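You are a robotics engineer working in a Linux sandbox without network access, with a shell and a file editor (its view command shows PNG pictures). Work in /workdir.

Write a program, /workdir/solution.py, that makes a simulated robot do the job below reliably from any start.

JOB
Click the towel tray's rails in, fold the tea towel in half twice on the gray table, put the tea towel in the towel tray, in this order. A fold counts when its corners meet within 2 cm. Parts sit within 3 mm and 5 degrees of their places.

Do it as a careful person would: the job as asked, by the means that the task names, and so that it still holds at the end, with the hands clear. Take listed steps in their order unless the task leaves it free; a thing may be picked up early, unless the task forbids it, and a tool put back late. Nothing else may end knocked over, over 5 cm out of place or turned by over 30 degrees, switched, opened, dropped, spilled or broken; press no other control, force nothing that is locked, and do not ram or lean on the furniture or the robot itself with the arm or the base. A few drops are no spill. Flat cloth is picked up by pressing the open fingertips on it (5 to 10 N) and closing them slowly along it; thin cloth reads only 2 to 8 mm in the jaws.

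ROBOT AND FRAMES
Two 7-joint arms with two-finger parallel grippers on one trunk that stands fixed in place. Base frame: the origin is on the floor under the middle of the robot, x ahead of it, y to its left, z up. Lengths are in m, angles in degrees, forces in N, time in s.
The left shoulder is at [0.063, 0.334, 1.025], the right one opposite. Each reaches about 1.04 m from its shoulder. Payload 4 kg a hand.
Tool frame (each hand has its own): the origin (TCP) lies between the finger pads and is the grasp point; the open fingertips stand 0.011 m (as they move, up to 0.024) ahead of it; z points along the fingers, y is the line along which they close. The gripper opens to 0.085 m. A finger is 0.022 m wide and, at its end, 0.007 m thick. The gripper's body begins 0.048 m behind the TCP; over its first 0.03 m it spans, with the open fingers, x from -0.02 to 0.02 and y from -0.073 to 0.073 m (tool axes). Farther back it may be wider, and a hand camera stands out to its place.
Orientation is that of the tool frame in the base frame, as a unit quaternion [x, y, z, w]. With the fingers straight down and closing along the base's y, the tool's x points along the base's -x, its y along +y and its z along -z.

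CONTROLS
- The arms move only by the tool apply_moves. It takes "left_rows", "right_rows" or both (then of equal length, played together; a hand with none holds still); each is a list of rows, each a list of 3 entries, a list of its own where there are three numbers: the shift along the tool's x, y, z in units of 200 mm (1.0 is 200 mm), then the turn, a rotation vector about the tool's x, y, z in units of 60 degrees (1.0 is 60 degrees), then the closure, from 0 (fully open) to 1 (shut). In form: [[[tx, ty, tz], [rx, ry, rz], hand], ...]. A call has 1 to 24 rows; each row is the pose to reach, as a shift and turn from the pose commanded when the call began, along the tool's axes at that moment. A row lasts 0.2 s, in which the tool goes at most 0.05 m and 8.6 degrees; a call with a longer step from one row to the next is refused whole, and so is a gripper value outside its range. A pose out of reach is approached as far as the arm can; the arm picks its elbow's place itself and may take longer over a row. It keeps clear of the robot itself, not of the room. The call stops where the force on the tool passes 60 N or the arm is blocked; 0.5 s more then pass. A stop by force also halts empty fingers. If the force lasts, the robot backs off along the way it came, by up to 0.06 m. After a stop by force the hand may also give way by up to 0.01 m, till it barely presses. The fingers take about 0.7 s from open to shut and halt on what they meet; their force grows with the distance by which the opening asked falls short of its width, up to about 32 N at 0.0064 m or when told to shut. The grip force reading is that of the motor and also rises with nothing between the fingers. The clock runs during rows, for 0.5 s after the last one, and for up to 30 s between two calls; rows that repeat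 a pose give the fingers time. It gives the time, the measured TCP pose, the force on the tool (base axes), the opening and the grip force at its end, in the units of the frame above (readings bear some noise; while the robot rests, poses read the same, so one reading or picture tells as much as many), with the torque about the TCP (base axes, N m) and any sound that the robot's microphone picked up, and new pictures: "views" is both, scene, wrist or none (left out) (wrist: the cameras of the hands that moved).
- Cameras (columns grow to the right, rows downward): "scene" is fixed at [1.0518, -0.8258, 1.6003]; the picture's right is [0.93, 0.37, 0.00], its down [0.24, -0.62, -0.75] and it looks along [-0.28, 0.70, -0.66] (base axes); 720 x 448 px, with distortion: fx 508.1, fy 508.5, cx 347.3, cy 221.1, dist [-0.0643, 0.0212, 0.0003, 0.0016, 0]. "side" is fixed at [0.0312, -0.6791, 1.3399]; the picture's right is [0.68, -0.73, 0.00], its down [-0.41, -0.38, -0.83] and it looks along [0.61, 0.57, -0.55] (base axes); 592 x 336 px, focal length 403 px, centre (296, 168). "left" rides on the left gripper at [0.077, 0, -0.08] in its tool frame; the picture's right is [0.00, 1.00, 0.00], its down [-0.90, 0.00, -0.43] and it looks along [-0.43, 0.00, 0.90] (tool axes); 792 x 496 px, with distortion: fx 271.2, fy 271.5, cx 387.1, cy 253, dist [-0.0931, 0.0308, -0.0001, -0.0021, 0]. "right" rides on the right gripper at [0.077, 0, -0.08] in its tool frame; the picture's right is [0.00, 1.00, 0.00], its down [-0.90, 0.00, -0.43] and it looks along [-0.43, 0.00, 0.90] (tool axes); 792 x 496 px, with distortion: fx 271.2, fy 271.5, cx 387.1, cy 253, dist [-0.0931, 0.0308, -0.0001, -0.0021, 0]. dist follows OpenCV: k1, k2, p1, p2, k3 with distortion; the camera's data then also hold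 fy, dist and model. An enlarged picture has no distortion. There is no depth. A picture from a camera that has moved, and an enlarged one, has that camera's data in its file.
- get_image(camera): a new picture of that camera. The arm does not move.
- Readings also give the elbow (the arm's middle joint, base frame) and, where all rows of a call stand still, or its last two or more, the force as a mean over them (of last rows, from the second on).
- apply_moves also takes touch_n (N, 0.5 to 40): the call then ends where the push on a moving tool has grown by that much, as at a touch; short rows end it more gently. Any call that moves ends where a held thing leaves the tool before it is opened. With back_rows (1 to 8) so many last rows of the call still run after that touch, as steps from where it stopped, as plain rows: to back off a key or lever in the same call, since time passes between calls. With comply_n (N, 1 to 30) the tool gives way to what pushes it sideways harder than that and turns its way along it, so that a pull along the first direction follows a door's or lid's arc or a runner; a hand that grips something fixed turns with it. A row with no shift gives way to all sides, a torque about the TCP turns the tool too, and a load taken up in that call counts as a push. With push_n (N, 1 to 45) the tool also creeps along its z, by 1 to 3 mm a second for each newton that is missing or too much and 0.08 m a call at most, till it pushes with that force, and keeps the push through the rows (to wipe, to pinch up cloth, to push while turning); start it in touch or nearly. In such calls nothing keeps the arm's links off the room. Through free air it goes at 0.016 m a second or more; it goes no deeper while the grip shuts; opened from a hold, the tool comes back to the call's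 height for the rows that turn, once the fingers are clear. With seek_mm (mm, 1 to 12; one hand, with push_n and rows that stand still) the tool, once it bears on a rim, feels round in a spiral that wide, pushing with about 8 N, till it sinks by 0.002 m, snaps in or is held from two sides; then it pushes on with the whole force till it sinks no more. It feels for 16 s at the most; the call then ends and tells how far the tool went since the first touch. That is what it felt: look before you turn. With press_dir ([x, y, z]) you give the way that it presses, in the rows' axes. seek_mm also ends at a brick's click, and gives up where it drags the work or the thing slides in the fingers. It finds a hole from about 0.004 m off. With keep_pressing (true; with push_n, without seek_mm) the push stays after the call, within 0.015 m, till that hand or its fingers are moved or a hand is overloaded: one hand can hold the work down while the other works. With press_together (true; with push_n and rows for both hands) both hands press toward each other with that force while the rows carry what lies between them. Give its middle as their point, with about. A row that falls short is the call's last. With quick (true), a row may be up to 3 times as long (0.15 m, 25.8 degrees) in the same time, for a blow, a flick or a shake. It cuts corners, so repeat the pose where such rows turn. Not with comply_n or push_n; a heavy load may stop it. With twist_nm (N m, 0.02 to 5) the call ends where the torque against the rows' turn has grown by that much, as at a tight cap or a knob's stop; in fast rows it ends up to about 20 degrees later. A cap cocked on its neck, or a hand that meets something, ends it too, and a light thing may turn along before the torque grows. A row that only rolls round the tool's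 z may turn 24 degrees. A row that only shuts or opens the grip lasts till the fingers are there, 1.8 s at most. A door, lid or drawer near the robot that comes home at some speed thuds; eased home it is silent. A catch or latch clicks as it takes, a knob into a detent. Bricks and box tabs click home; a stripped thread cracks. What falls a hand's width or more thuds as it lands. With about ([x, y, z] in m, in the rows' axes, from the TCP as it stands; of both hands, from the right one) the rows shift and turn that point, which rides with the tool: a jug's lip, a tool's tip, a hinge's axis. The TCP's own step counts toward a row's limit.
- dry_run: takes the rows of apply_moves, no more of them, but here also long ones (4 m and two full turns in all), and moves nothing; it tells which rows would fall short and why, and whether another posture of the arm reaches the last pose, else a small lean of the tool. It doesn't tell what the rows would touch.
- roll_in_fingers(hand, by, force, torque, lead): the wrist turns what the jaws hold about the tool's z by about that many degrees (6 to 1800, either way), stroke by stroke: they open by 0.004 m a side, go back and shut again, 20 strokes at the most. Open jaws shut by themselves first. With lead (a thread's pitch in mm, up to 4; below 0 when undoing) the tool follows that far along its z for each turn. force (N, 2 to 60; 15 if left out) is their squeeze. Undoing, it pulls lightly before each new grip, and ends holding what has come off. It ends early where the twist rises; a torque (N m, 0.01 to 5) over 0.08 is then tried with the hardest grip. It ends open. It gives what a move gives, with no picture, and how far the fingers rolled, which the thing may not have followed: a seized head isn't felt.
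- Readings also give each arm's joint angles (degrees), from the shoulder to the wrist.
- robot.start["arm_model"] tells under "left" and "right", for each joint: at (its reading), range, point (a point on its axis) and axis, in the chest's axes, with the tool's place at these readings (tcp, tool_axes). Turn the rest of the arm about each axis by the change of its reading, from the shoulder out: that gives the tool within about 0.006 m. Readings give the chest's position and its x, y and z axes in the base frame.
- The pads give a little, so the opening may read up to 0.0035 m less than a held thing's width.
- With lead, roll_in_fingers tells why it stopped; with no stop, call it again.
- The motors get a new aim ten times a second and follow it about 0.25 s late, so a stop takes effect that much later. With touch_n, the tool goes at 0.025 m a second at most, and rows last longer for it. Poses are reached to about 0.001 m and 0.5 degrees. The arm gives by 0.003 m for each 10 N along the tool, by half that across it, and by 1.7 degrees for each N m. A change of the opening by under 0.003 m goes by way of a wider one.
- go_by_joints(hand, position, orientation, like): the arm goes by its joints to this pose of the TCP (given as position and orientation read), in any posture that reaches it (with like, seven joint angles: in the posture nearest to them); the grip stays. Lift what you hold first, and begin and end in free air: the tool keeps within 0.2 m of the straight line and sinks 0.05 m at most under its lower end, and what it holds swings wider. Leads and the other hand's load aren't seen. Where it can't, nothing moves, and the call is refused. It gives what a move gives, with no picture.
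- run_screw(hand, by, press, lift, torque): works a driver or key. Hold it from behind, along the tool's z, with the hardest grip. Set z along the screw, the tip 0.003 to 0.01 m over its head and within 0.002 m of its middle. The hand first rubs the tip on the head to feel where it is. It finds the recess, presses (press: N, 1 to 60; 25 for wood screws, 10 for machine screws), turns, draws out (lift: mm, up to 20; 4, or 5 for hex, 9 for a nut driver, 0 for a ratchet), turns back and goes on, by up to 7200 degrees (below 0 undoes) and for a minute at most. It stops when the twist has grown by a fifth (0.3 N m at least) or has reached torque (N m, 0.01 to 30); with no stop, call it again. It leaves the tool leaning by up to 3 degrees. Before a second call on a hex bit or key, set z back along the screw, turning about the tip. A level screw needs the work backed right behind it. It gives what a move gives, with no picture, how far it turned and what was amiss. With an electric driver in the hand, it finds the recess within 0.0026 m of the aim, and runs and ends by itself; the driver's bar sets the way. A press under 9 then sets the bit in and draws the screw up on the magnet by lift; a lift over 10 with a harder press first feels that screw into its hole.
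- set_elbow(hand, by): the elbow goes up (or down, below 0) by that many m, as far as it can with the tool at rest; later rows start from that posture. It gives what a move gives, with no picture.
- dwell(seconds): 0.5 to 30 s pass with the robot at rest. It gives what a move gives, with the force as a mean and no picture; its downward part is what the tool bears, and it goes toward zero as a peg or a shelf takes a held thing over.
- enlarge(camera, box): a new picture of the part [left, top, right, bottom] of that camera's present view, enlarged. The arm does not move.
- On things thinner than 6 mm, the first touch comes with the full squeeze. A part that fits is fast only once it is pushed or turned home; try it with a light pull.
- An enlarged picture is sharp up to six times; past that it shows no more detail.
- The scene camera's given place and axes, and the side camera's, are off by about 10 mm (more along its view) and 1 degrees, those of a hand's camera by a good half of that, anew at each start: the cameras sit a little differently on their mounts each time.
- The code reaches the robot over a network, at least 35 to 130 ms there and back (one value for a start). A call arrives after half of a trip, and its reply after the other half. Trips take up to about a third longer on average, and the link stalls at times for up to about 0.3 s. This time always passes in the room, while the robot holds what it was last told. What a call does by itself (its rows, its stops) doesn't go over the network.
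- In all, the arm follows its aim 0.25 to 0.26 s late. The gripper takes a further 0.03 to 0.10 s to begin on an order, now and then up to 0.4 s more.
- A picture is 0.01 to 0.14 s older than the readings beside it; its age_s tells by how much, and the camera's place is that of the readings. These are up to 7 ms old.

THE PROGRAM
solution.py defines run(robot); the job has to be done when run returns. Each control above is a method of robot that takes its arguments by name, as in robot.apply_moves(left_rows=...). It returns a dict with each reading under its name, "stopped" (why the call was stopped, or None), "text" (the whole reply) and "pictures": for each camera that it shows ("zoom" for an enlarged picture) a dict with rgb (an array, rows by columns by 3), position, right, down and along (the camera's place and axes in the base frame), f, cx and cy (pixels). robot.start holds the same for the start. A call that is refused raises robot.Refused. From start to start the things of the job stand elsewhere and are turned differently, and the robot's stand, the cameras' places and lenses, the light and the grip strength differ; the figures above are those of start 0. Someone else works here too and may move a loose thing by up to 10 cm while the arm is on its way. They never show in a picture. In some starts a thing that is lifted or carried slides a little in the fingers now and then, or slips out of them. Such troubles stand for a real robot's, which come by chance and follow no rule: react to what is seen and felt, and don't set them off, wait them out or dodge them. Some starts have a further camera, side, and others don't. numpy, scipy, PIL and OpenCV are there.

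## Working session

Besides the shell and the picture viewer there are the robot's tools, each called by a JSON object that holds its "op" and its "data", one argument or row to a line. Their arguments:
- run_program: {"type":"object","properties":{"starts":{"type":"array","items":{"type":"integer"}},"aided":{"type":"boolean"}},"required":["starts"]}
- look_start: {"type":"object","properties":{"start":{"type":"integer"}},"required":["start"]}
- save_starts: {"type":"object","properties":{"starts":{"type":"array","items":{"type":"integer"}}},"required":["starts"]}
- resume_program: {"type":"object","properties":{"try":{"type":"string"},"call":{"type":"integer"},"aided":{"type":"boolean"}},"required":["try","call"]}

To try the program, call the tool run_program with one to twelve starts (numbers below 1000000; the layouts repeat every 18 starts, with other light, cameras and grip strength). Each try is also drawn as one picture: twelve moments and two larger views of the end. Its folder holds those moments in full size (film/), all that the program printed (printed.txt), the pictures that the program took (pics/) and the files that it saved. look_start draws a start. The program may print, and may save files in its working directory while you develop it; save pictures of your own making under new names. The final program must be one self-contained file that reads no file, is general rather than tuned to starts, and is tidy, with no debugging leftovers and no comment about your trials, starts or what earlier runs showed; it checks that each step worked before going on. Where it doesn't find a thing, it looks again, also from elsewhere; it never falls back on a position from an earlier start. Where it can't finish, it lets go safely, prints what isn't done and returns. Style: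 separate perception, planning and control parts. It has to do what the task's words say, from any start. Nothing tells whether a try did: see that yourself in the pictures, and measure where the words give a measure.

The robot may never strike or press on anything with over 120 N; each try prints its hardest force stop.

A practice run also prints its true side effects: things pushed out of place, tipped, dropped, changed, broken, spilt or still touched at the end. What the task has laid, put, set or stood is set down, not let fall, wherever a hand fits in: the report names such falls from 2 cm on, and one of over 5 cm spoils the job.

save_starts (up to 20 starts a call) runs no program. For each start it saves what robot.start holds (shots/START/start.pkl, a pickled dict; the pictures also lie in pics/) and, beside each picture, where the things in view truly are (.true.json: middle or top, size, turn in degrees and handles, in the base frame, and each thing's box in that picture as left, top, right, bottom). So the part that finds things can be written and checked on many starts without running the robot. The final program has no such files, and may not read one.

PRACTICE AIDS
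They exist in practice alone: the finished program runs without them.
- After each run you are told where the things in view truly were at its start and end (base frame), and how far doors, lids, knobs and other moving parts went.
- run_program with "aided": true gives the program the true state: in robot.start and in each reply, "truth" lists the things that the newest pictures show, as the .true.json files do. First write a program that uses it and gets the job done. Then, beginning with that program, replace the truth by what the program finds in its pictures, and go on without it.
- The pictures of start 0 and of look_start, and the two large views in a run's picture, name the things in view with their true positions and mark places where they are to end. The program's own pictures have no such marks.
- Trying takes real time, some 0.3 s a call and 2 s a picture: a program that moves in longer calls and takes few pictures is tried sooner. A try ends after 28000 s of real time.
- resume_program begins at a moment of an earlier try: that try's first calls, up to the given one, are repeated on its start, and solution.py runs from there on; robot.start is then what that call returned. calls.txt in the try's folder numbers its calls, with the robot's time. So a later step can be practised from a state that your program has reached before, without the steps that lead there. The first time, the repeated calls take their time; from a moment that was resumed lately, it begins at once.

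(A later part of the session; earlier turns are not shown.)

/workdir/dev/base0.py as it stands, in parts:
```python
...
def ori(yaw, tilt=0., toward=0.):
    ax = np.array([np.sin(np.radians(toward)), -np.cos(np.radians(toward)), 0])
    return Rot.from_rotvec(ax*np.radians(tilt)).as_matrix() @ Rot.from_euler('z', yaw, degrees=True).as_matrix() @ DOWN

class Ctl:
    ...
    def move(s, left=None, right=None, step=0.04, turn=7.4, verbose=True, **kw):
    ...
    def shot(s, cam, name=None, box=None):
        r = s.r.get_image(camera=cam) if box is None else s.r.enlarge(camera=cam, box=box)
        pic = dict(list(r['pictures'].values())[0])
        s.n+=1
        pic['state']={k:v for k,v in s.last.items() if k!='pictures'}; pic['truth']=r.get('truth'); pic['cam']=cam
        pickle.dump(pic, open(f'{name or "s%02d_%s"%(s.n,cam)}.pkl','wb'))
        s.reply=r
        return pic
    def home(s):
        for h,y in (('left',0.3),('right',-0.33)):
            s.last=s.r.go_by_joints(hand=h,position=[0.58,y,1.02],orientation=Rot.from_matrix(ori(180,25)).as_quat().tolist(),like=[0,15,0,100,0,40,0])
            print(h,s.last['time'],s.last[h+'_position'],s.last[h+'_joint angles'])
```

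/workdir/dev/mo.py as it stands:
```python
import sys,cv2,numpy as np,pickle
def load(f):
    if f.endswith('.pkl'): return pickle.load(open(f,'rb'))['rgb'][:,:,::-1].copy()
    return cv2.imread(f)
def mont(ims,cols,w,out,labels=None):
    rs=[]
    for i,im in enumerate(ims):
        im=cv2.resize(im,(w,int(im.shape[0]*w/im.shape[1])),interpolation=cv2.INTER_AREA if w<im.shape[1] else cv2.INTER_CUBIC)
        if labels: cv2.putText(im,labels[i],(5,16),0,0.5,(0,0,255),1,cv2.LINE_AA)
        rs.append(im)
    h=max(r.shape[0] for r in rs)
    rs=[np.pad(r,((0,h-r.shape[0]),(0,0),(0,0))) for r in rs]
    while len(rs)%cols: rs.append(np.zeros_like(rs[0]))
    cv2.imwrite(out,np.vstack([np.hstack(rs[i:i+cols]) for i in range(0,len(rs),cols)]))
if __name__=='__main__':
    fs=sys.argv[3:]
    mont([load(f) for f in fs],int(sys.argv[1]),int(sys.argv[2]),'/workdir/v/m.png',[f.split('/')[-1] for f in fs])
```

{"op": "run_program", "data": {
  "starts": [6],
  "aided": true
}}

```text
start 6: the program ran to its end; ended at 38 s after 23 calls; force stops 0; side effects: tea towel is still touched; picture: runs/006_start6/film.png
truly, at the start (base frame, m): long rail middle [0.741, 0.465, 0.757], turned -94.0 degrees; long rail middle [0.693, 0.347, 0.757], turned -94.0 degrees; short rail middle [0.657, 0.509, 0.757], turned -177.0 degrees; short rail middle [0.714, -0.13, 0.757], turned 175.0 degrees; tea towel middle [0.745, 0.076, 0.759], its own corners [[0.638, 0.166, 0.741], [0.664, 0.018, 0.741], [0.866, -0.026, 0.741], [0.804, 0.213, 0.741]], 24% lying open; gray table top [0.845, 0.025, 0.74], turned -90.0 degrees; towel tray top [0.71, -0.35, 0.749], turned -90.0 degrees; door lever middle [0.339, 0.622, 1.021], turned to -0.0 degrees (shut 0.0,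 open 40.0)
truly, at the end (base frame, m): long rail middle [0.741, 0.465, 0.757], turned -94.0 degrees; long rail middle [0.693, 0.347, 0.757], turned -94.0 degrees; short rail middle [0.657, 0.509, 0.757], turned -177.0 degrees; short rail middle [0.714, -0.13, 0.757], turned 175.0 degrees; tea towel middle [0.688, 0.138, 1.03], its own corners [[0.691, 0.318, 0.855], [0.7, -0.062, 0.877], [0.721, -0.052, 1.176], [0.764, 0.267, 1.112]], 13% lying open; gray table top [0.845, 0.025, 0.74], turned -90.0 degrees; towel tray top [0.71, -0.35, 0.749], turned -90.0 degrees
truly, parts that move: door lever turns from 0 (shut) to 40 (open) degrees: -0 at the start, -0 to -0 on the way, -0 at the end
 right p=[ 0.8453 -0.0197  0.7722] err=[0.3 0.3 0.2] aerr=[ 0.1 -0.   0. ] F=[-0.2, -0.2, 0.6] T=[-0.02, 0.01, 0.0] gap=0.0469 gf=0.1 J=[34.2, 70.6, 19.4, 49.4, 2.6, 28.0, -34.9] stop=None
t=26.6 real=33 left p=[0.7964 0.198  0.7682] err=[ 2.3 -1.1 -4.2] aerr=[-0.3 -0.6  0.1] F=[-0.7, -0.3, 5.9] T=[-0.04, 0.0, 0.01] gap=0.0022 gf=31.7 J=[18.4, 65.4, 11.8, 51.3, -0.9, 48.3, -34.4] stop=None
    [[0.636, 0.167, 0.741], [0.665, 0.018, 0.741], [0.866, -0.033, 0.741], [0.809, 0.226, 0.741]] 0.26 0.805
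t=30.6 real=45 right p=[ 0.8471 -0.0192  0.7656] err=[ 2.1  0.6 -6.6] aerr=[ 0.3 -0.4  0.2] F=[-0.4, -1.6, 5.3] T=[-0.04, -0.07, 0.0] gap=0.0016 gf=28.5 J=[34.2, 71.2, 19.5, 49.6, 2.5, 26.7, -35.2] stop=None
    [[0.636, 0.167, 0.741], [0.665, 0.018, 0.741], [0.866, -0.02, 0.742], [0.809, 0.226, 0.741]] 0.26 0.805
t=32.3 real=52 left p=[0.7482 0.2008 0.8438] err=[-1.8  0.8 -6.2] aerr=[ 0.   0.5 -0.1] F=[-0.2, -0.7, 0.4] T=[-0.04, -0.02, 0.0] gap=0.0022 gf=31.8 J=[20.5, 53.6, 12.3, 62.5, 0.1, 49.9, -34.2] stop=None
t=32.3 real=52 right p=[ 0.7977 -0.0196  0.8432] err=[-2.3  0.4 -6.8] aerr=[-0.1  0.3 -0.3] F=[-0.4, -0.5, -0.7] T=[0.0, 0.01, 0.03] gap=0.0016 gf=28.3 J=[38.7, 59.3, 21.1, 62.0, 3.5, 27.9, -35.8] stop=None
    [[0.633, 0.167, 0.741], [0.664, 0.019, 0.741], [0.817, -0.02, 0.819], [0.755, 0.258, 0.76]] 0.22 0.836
t=36.0 real=64 left p=[0.7017 0.238  1.2   ] err=[ 1.7 -2.   0. ] aerr=[0.3 0.  0.1] F=[0.0, -0.6, -1.1] T=[0.03, 0.03, 0.05] gap=0.0022 gf=31.5 J=[17.2, 19.1, 8.4, 68.3, 5.2, 53.5, -11.9] stop=None
t=36.0 real=64 right p=[ 0.7021 -0.0396  1.1996] err=[ 2.1  0.4 -0.4] aerr=[-0.3  0.5  0.1] F=[0.0, 0.1, -1.2] T=[0.0, 0.0, -0.02] gap=0.0016 gf=28.3 J=[42.4, 32.3, 21.4, 48.2, 6.7, 65.9, -28.2] stop=None
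    [[0.696, 0.319, 0.859], [0.718, -0.04, 0.875], [0.722, -0.04, 1.175], [0.769, 0.245, 1.113]] 0.14 1.196
t=38.0 real=70 left p=[0.7008 0.2507 1.2   ] err=[  0.8 -89.3   0. ] aerr=[ 0.   0.  -0.1] F=[0.1, -2.4, -0.9] T=[-0.04, -0.01, 0.0] gap=0.0022 gf=31.6 J=[15.2, 18.5, 8.0, 69.1, 3.7, 52.9, -9.6] stop=stopped in row 5 (right hand): the force on the tool changed by as muc
t=38.0 real=70 right p=[ 0.7017 -0.0515  1.1999] err=[ 1.7 88.5 -0.1] aerr=[-0.3  0.4  0.1] F=[0.2, 1.5, -0.1] T=[0.1, -0.04, -0.03] gap=0.0016 gf=28.1 J=[41.8, 31.0, 21.3, 50.4, 6.7, 64.5, -27.5] stop=stopped in row 5 (right hand): the force on the tool changed by as muc
    [[0.69, 0.313, 0.854], [0.709, -0.058, 0.877], [0.721, -0.052, 1.176], [0.761, 0.27, 1.112]] 0.12 1.195
```

```bash
cd /workdir/runs/006_start6; head -5 printed.txt; ls *.pkl; python ../../dev/mo.py 3 600 s0[1-6]*.pkl s0[789]*.pkl s1[234]*.pkl
```

```text
left 8.8 [0.5797, 0.3002, 1.0198] [5.7, 14.4, 1.7, 100.5, 2.4, 40.3, -5.7]
right 16.8 [0.5803, -0.33, 1.0203] [1.6, 14.3, 2.2, 100.4, -0.9, 40.4, 0.8]
t=20.1 real=13 left p=[0.7509 0.2092 0.8504] err=[ 0.9 -0.8  0.4] aerr=[-0.2 -0.   0.1] F=[0.3, 0.3, 0.2] T=[-0.01, -0.04, 0.0] gap=0.0851 gf=0.0 J=[12.7, 50.0, 2.7, 69.2, 2.4, 41.2, -13.0] stop=None
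t=20.1 real=13 right p=[ 0.7996 -0.0603  0.8505] err=[-0.4 -0.3  0.5] aerr=[ 0.1 -0.1  0.1] F=[0.6, 0.4, 0.0] T=[0.03, 0.0, -0.01] gap=0.085 gf=0.2 J=[27.0, 54.9, 9.0, 66.7, 1.5, 24.5, -25.2] stop=None
t=22.4 real=19 left p=[0.7941 0.1991 0.7724] err=[-0.9 -0.9  0.4] aerr=[-0.   0.1 -0.2] F=[1.2, 0.8, -0.3] T=[0.02, -0.01, 0.01] gap=0.047 gf=0.0 J=[18.4, 65.1, 11.8, 50.9, -0.8, 49.6, -34.1] stop=None
s01_left.pkl
s02_right.pkl
s03_left.pkl
s04_right.pkl
s05_left.pkl
s06_right.pkl
s07_side.pkl
s08_left.pkl
s09_right.pkl
s10_side.pkl
s11_scene.pkl
s12_side.pkl
s13_scene.pkl
s14_left.pkl
```

View /workdir/v/m.png

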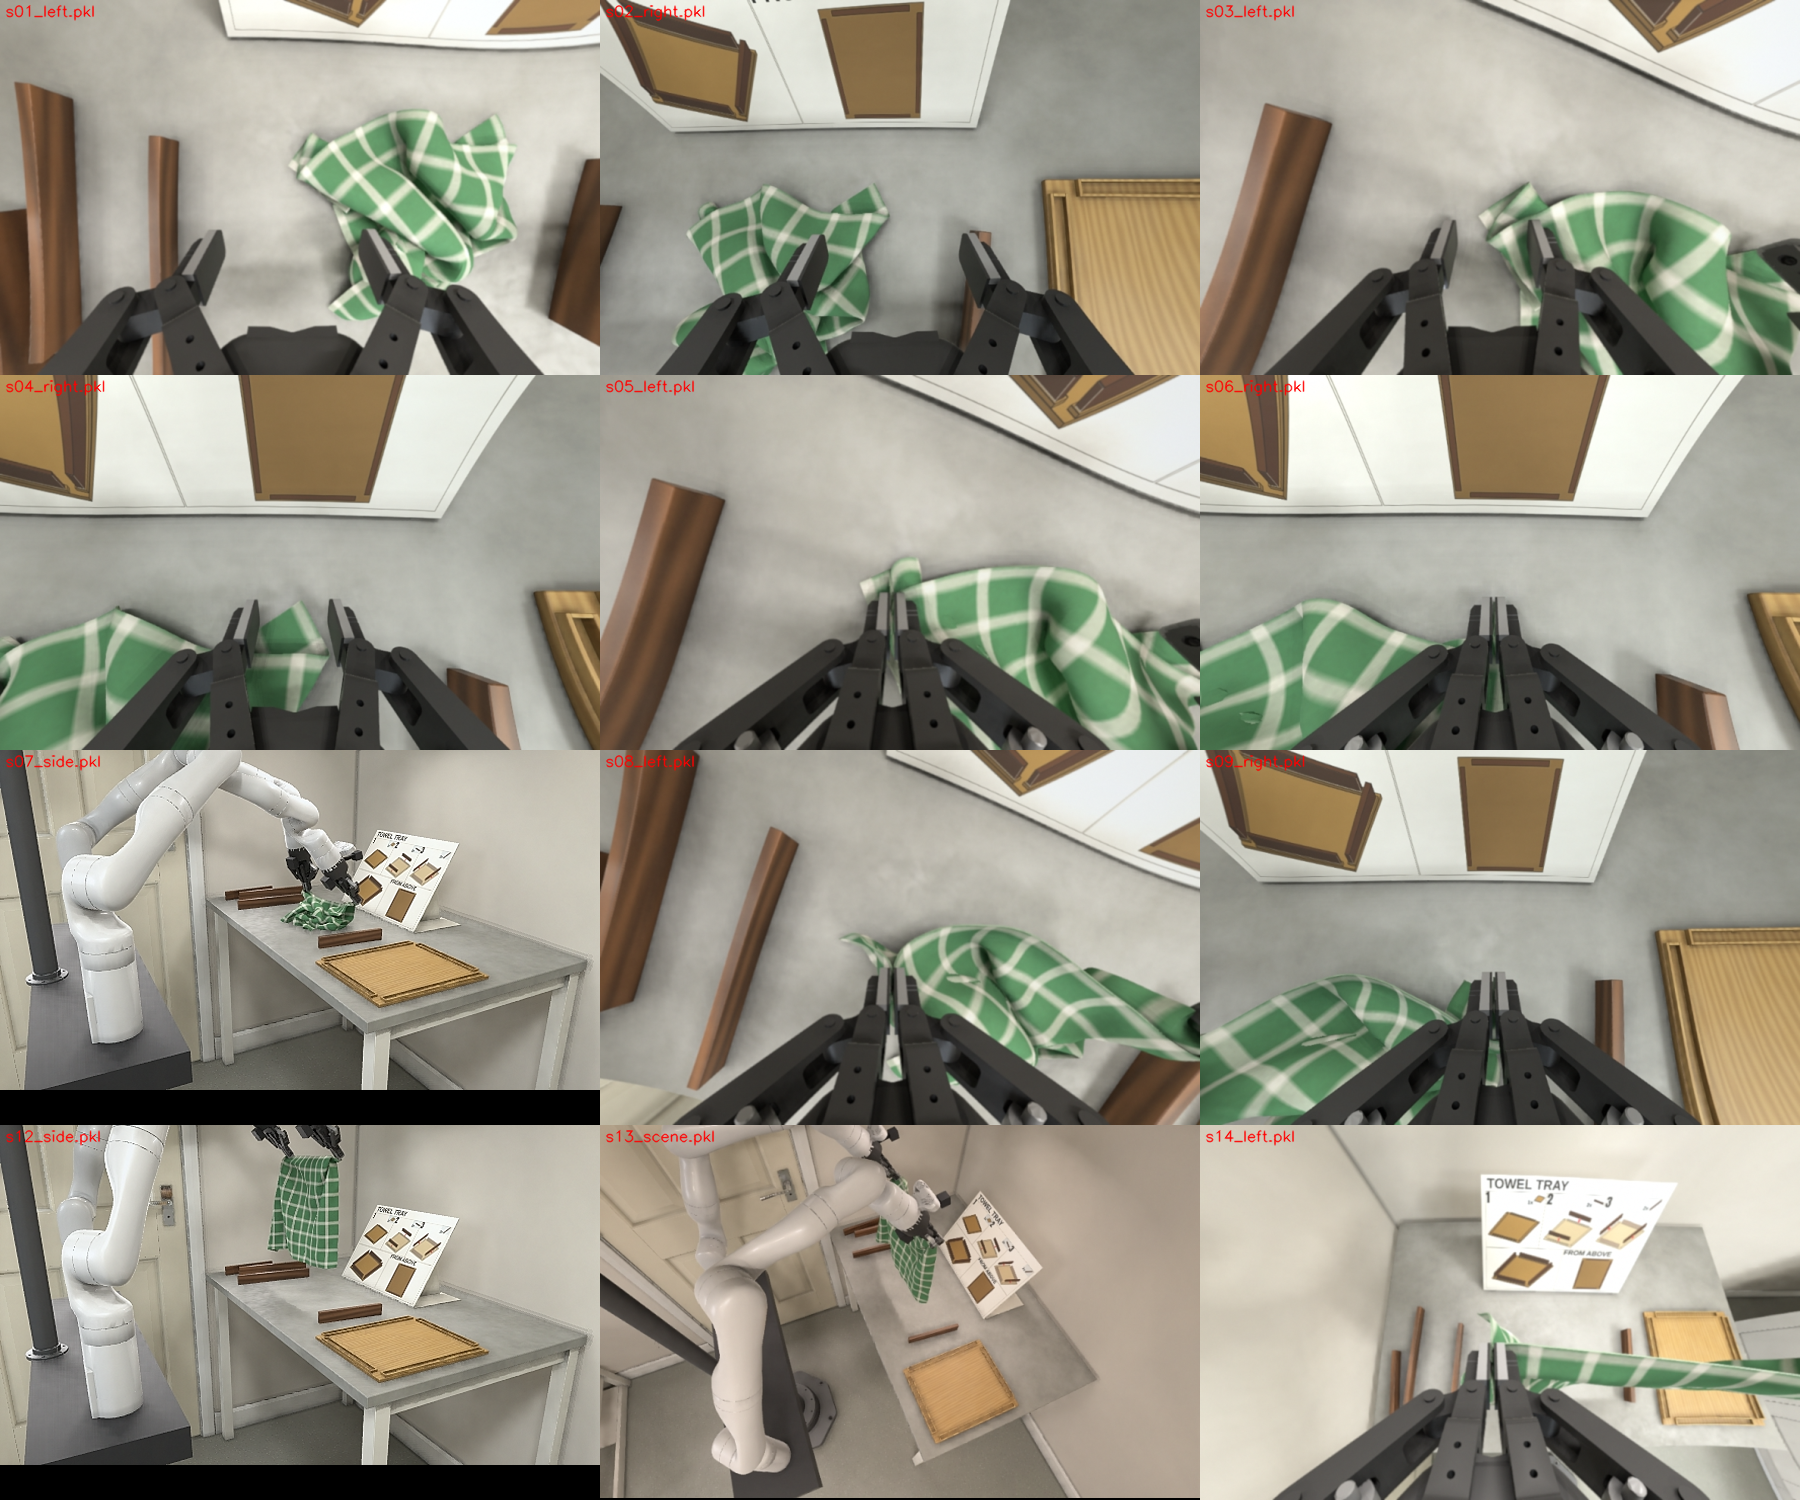

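```bash
cd /workdir; cat >> dev/base0.py <<'E'
def tr(c,cam='side'):
    p=c.shot(cam)
    for t in p['truth']:
        if t['name']=='tea towel':
            print('   ',t['own_corners'],t['lies_open'],t['top_z'],{k:v for k,v in t.items() if k not in ('name','centre','corners','own_corners','lies_open','top_z')}); return np.array(t['own_corners'])
E
cat dev/base0.py - > solution.py <<'E'
def run(robot):
    c = Ctl(robot)
    R=ori(180,30)
    def both(pts,**k): c.move(left=[([x,0.225,z],R) for x,z in pts],right=[([x,-0.072,z],R) for x,z in pts],**k)
    both([(0.46,1.15),(0.46,0.85)],step=0.03)
    tr(c)
    both([(0.55,0.80),(0.82,0.785),(0.83,0.772)],step=0.025)
    tr(c)
    c.move(left=[(None,None,0.6)],right=[(None,None,0.6)],verbose=False)
    both([(0.83,0.85)],verbose=False)
    c.move(left=[([0.58,0.1,1.0],ori(180,25),0)],right=[([0.6,-0.3,1.0],ori(180,25),0)],verbose=False)
    tr(c,'left'); c.shot('scene'); c.shot('left',box=[160,40,610,330])
E
```

```text
(no output)
```

{"op": "resume_program", "data": {
  "try": "006_start6",
  "call": 23,
  "aided": true
}}

```text
start 6: the program ran to its end; ended at 54 s after 10 calls; force stops 0; side effects: none; picture: runs/007_start6/film.png
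truly, at the start (base frame, m): long rail middle [0.741, 0.465, 0.757], turned -94.0 degrees; long rail middle [0.693, 0.347, 0.757], turned -94.0 degrees; short rail middle [0.657, 0.509, 0.757], turned -177.0 degrees; short rail middle [0.714, -0.13, 0.757], turned 175.0 degrees; tea towel middle [0.745, 0.076, 0.759], its own corners [[0.638, 0.166, 0.741], [0.664, 0.018, 0.741], [0.866, -0.026, 0.741], [0.804, 0.213, 0.741]], 24% lying open; gray table top [0.845, 0.025, 0.74], turned -90.0 degrees; towel tray top [0.71, -0.35, 0.749], turned -90.0 degrees; door lever middle [0.339, 0.622, 1.021], turned to -0.0 degrees (shut 0.0, open 40.0)
truly, at the end (base frame, m): long rail middle [0.741, 0.465, 0.757], turned -94.0 degrees; long rail middle [0.693, 0.347, 0.757], turned -94.0 degrees; short rail middle [0.657, 0.509, 0.757], turned -177.0 degrees; short rail middle [0.714, -0.13, 0.757], turned 175.0 degrees; tea towel middle [0.68, 0.118, 0.742], its own corners [[0.511, 0.226, 0.741], [0.514, -0.082, 0.741], [0.847, -0.081, 0.742], [0.782, 0.233, 0.741]], 75% lying open; gray table top [0.845, 0.025, 0.74], turned -90.0 degrees; towel tray top [0.71, -0.35, 0.749], turned -90.0 degrees; towel tray middle [0.71, -0.35, 0.747], turned -90.0 degrees
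truly, parts that move: door lever turns from 0 (shut) to 40 (open) degrees: -0 at the start, -0 to -0 on the way, -0 at the end
t=43.2 real=12 left p=[0.4604 0.2254 0.8512] err=[0.4 0.4 1.2] aerr=[-0.   0.1  0.1] F=[0.0, 0.6, -1.0] T=[0.0, -0.09, 0.0] gap=0.0025 gf=32.1 J=[57.6, 27.0, 45.9, 138.8, 51.4, -11.9, -73.1] stop=None
t=43.2 real=12 right p=[ 0.4606 -0.0717  0.849 ] err=[ 0.6  0.3 -1. ] aerr=[-0.  -0.3  0. ] F=[-0.5, -0.2, -0.1] T=[0.04, -0.03, 0.04] gap=0.002 gf=28.2 J=[69.5, 31.6, 31.6, 123.0, 35.1, 8.8, -78.9] stop=None
    [[0.431, 0.297, 0.51], [0.459, -0.079, 0.527], [0.476, -0.072, 0.822], [0.514, 0.235, 0.754]] 0.13 0.845 {}
t=48.1 real=28 left p=[0.8299 0.2253 0.7733] err=[-0.1  0.3  1.3] aerr=[ 0.3 -0.4  0.1] F=[0.3, -0.3, -0.1] T=[-0.01, 0.04, 0.05] gap=0.0025 gf=31.5 J=[-2.4, 64.9, -27.7, 64.2, 55.8, 32.9, -46.3] stop=None
t=48.1 real=28 right p=[ 0.8315 -0.0719  0.7723] err=[1.5 0.1 0.3] aerr=[ 0.3 -0.3 -0.2] F=[0.4, 0.9, -0.6] T=[0.01, 0.0, 0.05] gap=0.002 gf=28.8 J=[19.8, 67.9, -7.8, 50.0, 30.1, 36.9, -41.4] stop=None
    [[0.511, 0.226, 0.741], [0.514, -0.082, 0.741], [0.847, -0.072, 0.745], [0.783, 0.233, 0.741]] 0.74 0.767 {}
    [[0.511, 0.226, 0.741], [0.514, -0.082, 0.741], [0.847, -0.081, 0.742], [0.782, 0.233, 0.741]] 0.75 0.767 {}
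```

```bash
cd /workdir/runs/007_start6; python ../../dev/mo.py 2 750 s0[1245]*.pkl
```

```text
(no output)
```

View /workdir/v/m.png

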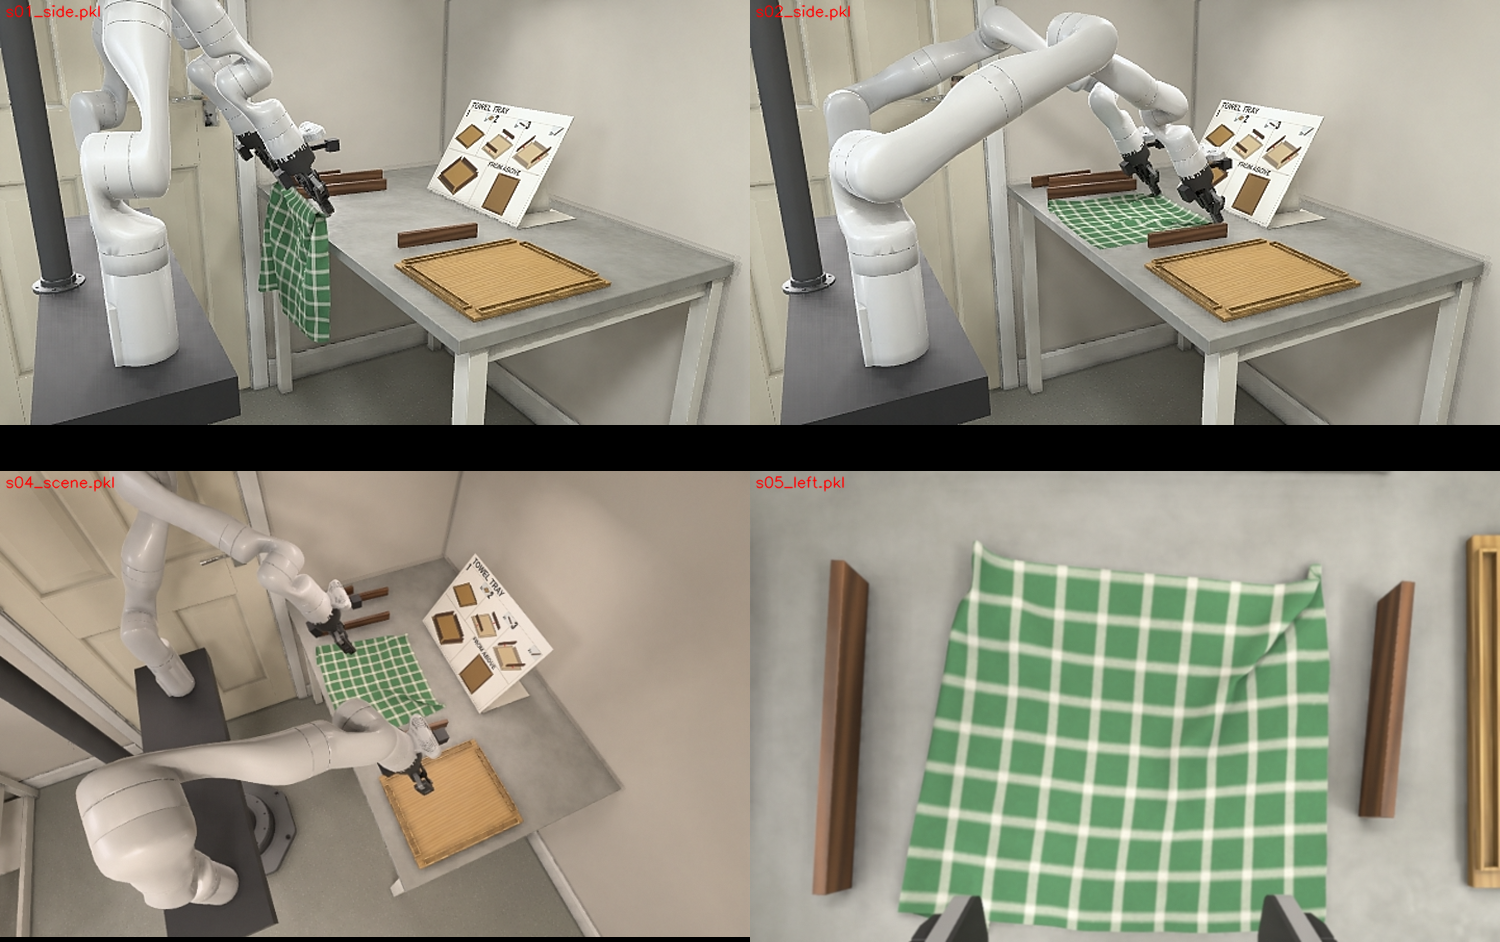

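```bash
cd /workdir; cat dev/base0.py - > solution.py <<'E'
def lookat(target,dist,R,aim=12):
    d=R@np.array([-np.sin(np.radians(aim)),0,np.cos(np.radians(aim))])
    return (np.array(target)-d*dist-R@np.array([0.077,0,-0.08]),R)
def run(robot):
    c = Ctl(robot)
    T=[t for t in robot.start['truth'] if t['name']=='towel tray' and 'top' in t][0]['top']
    c.home()
    c.shot('scene','scene')
    for i,(R,d) in enumerate([(ori(180,15),0.29),(ori(90,12,-70),0.25),(ori(270,12,70),0.25),(ori(180,45),0.27)]):
        c.move(right=[lookat(T,d,R)],left=[lookat([0.72,[0.4,0.3,0.15,0.05][i],0.74],0.33,ori(180,15))])
        c.shot('right',f'cal_right{i}'); c.shot('left',f'sur{i}')
    c.move(right=[([0.4,-0.55,1.05],ori(150,15))])
    for i,(R,d) in enumerate([(ori(90,35,-70),0.30),(ori(180,40,-50),0.32)]):
        c.move(left=[lookat(T,d,R)])
        c.shot('left',f'cal_left{i}')
E
```

```text
(no output)
```

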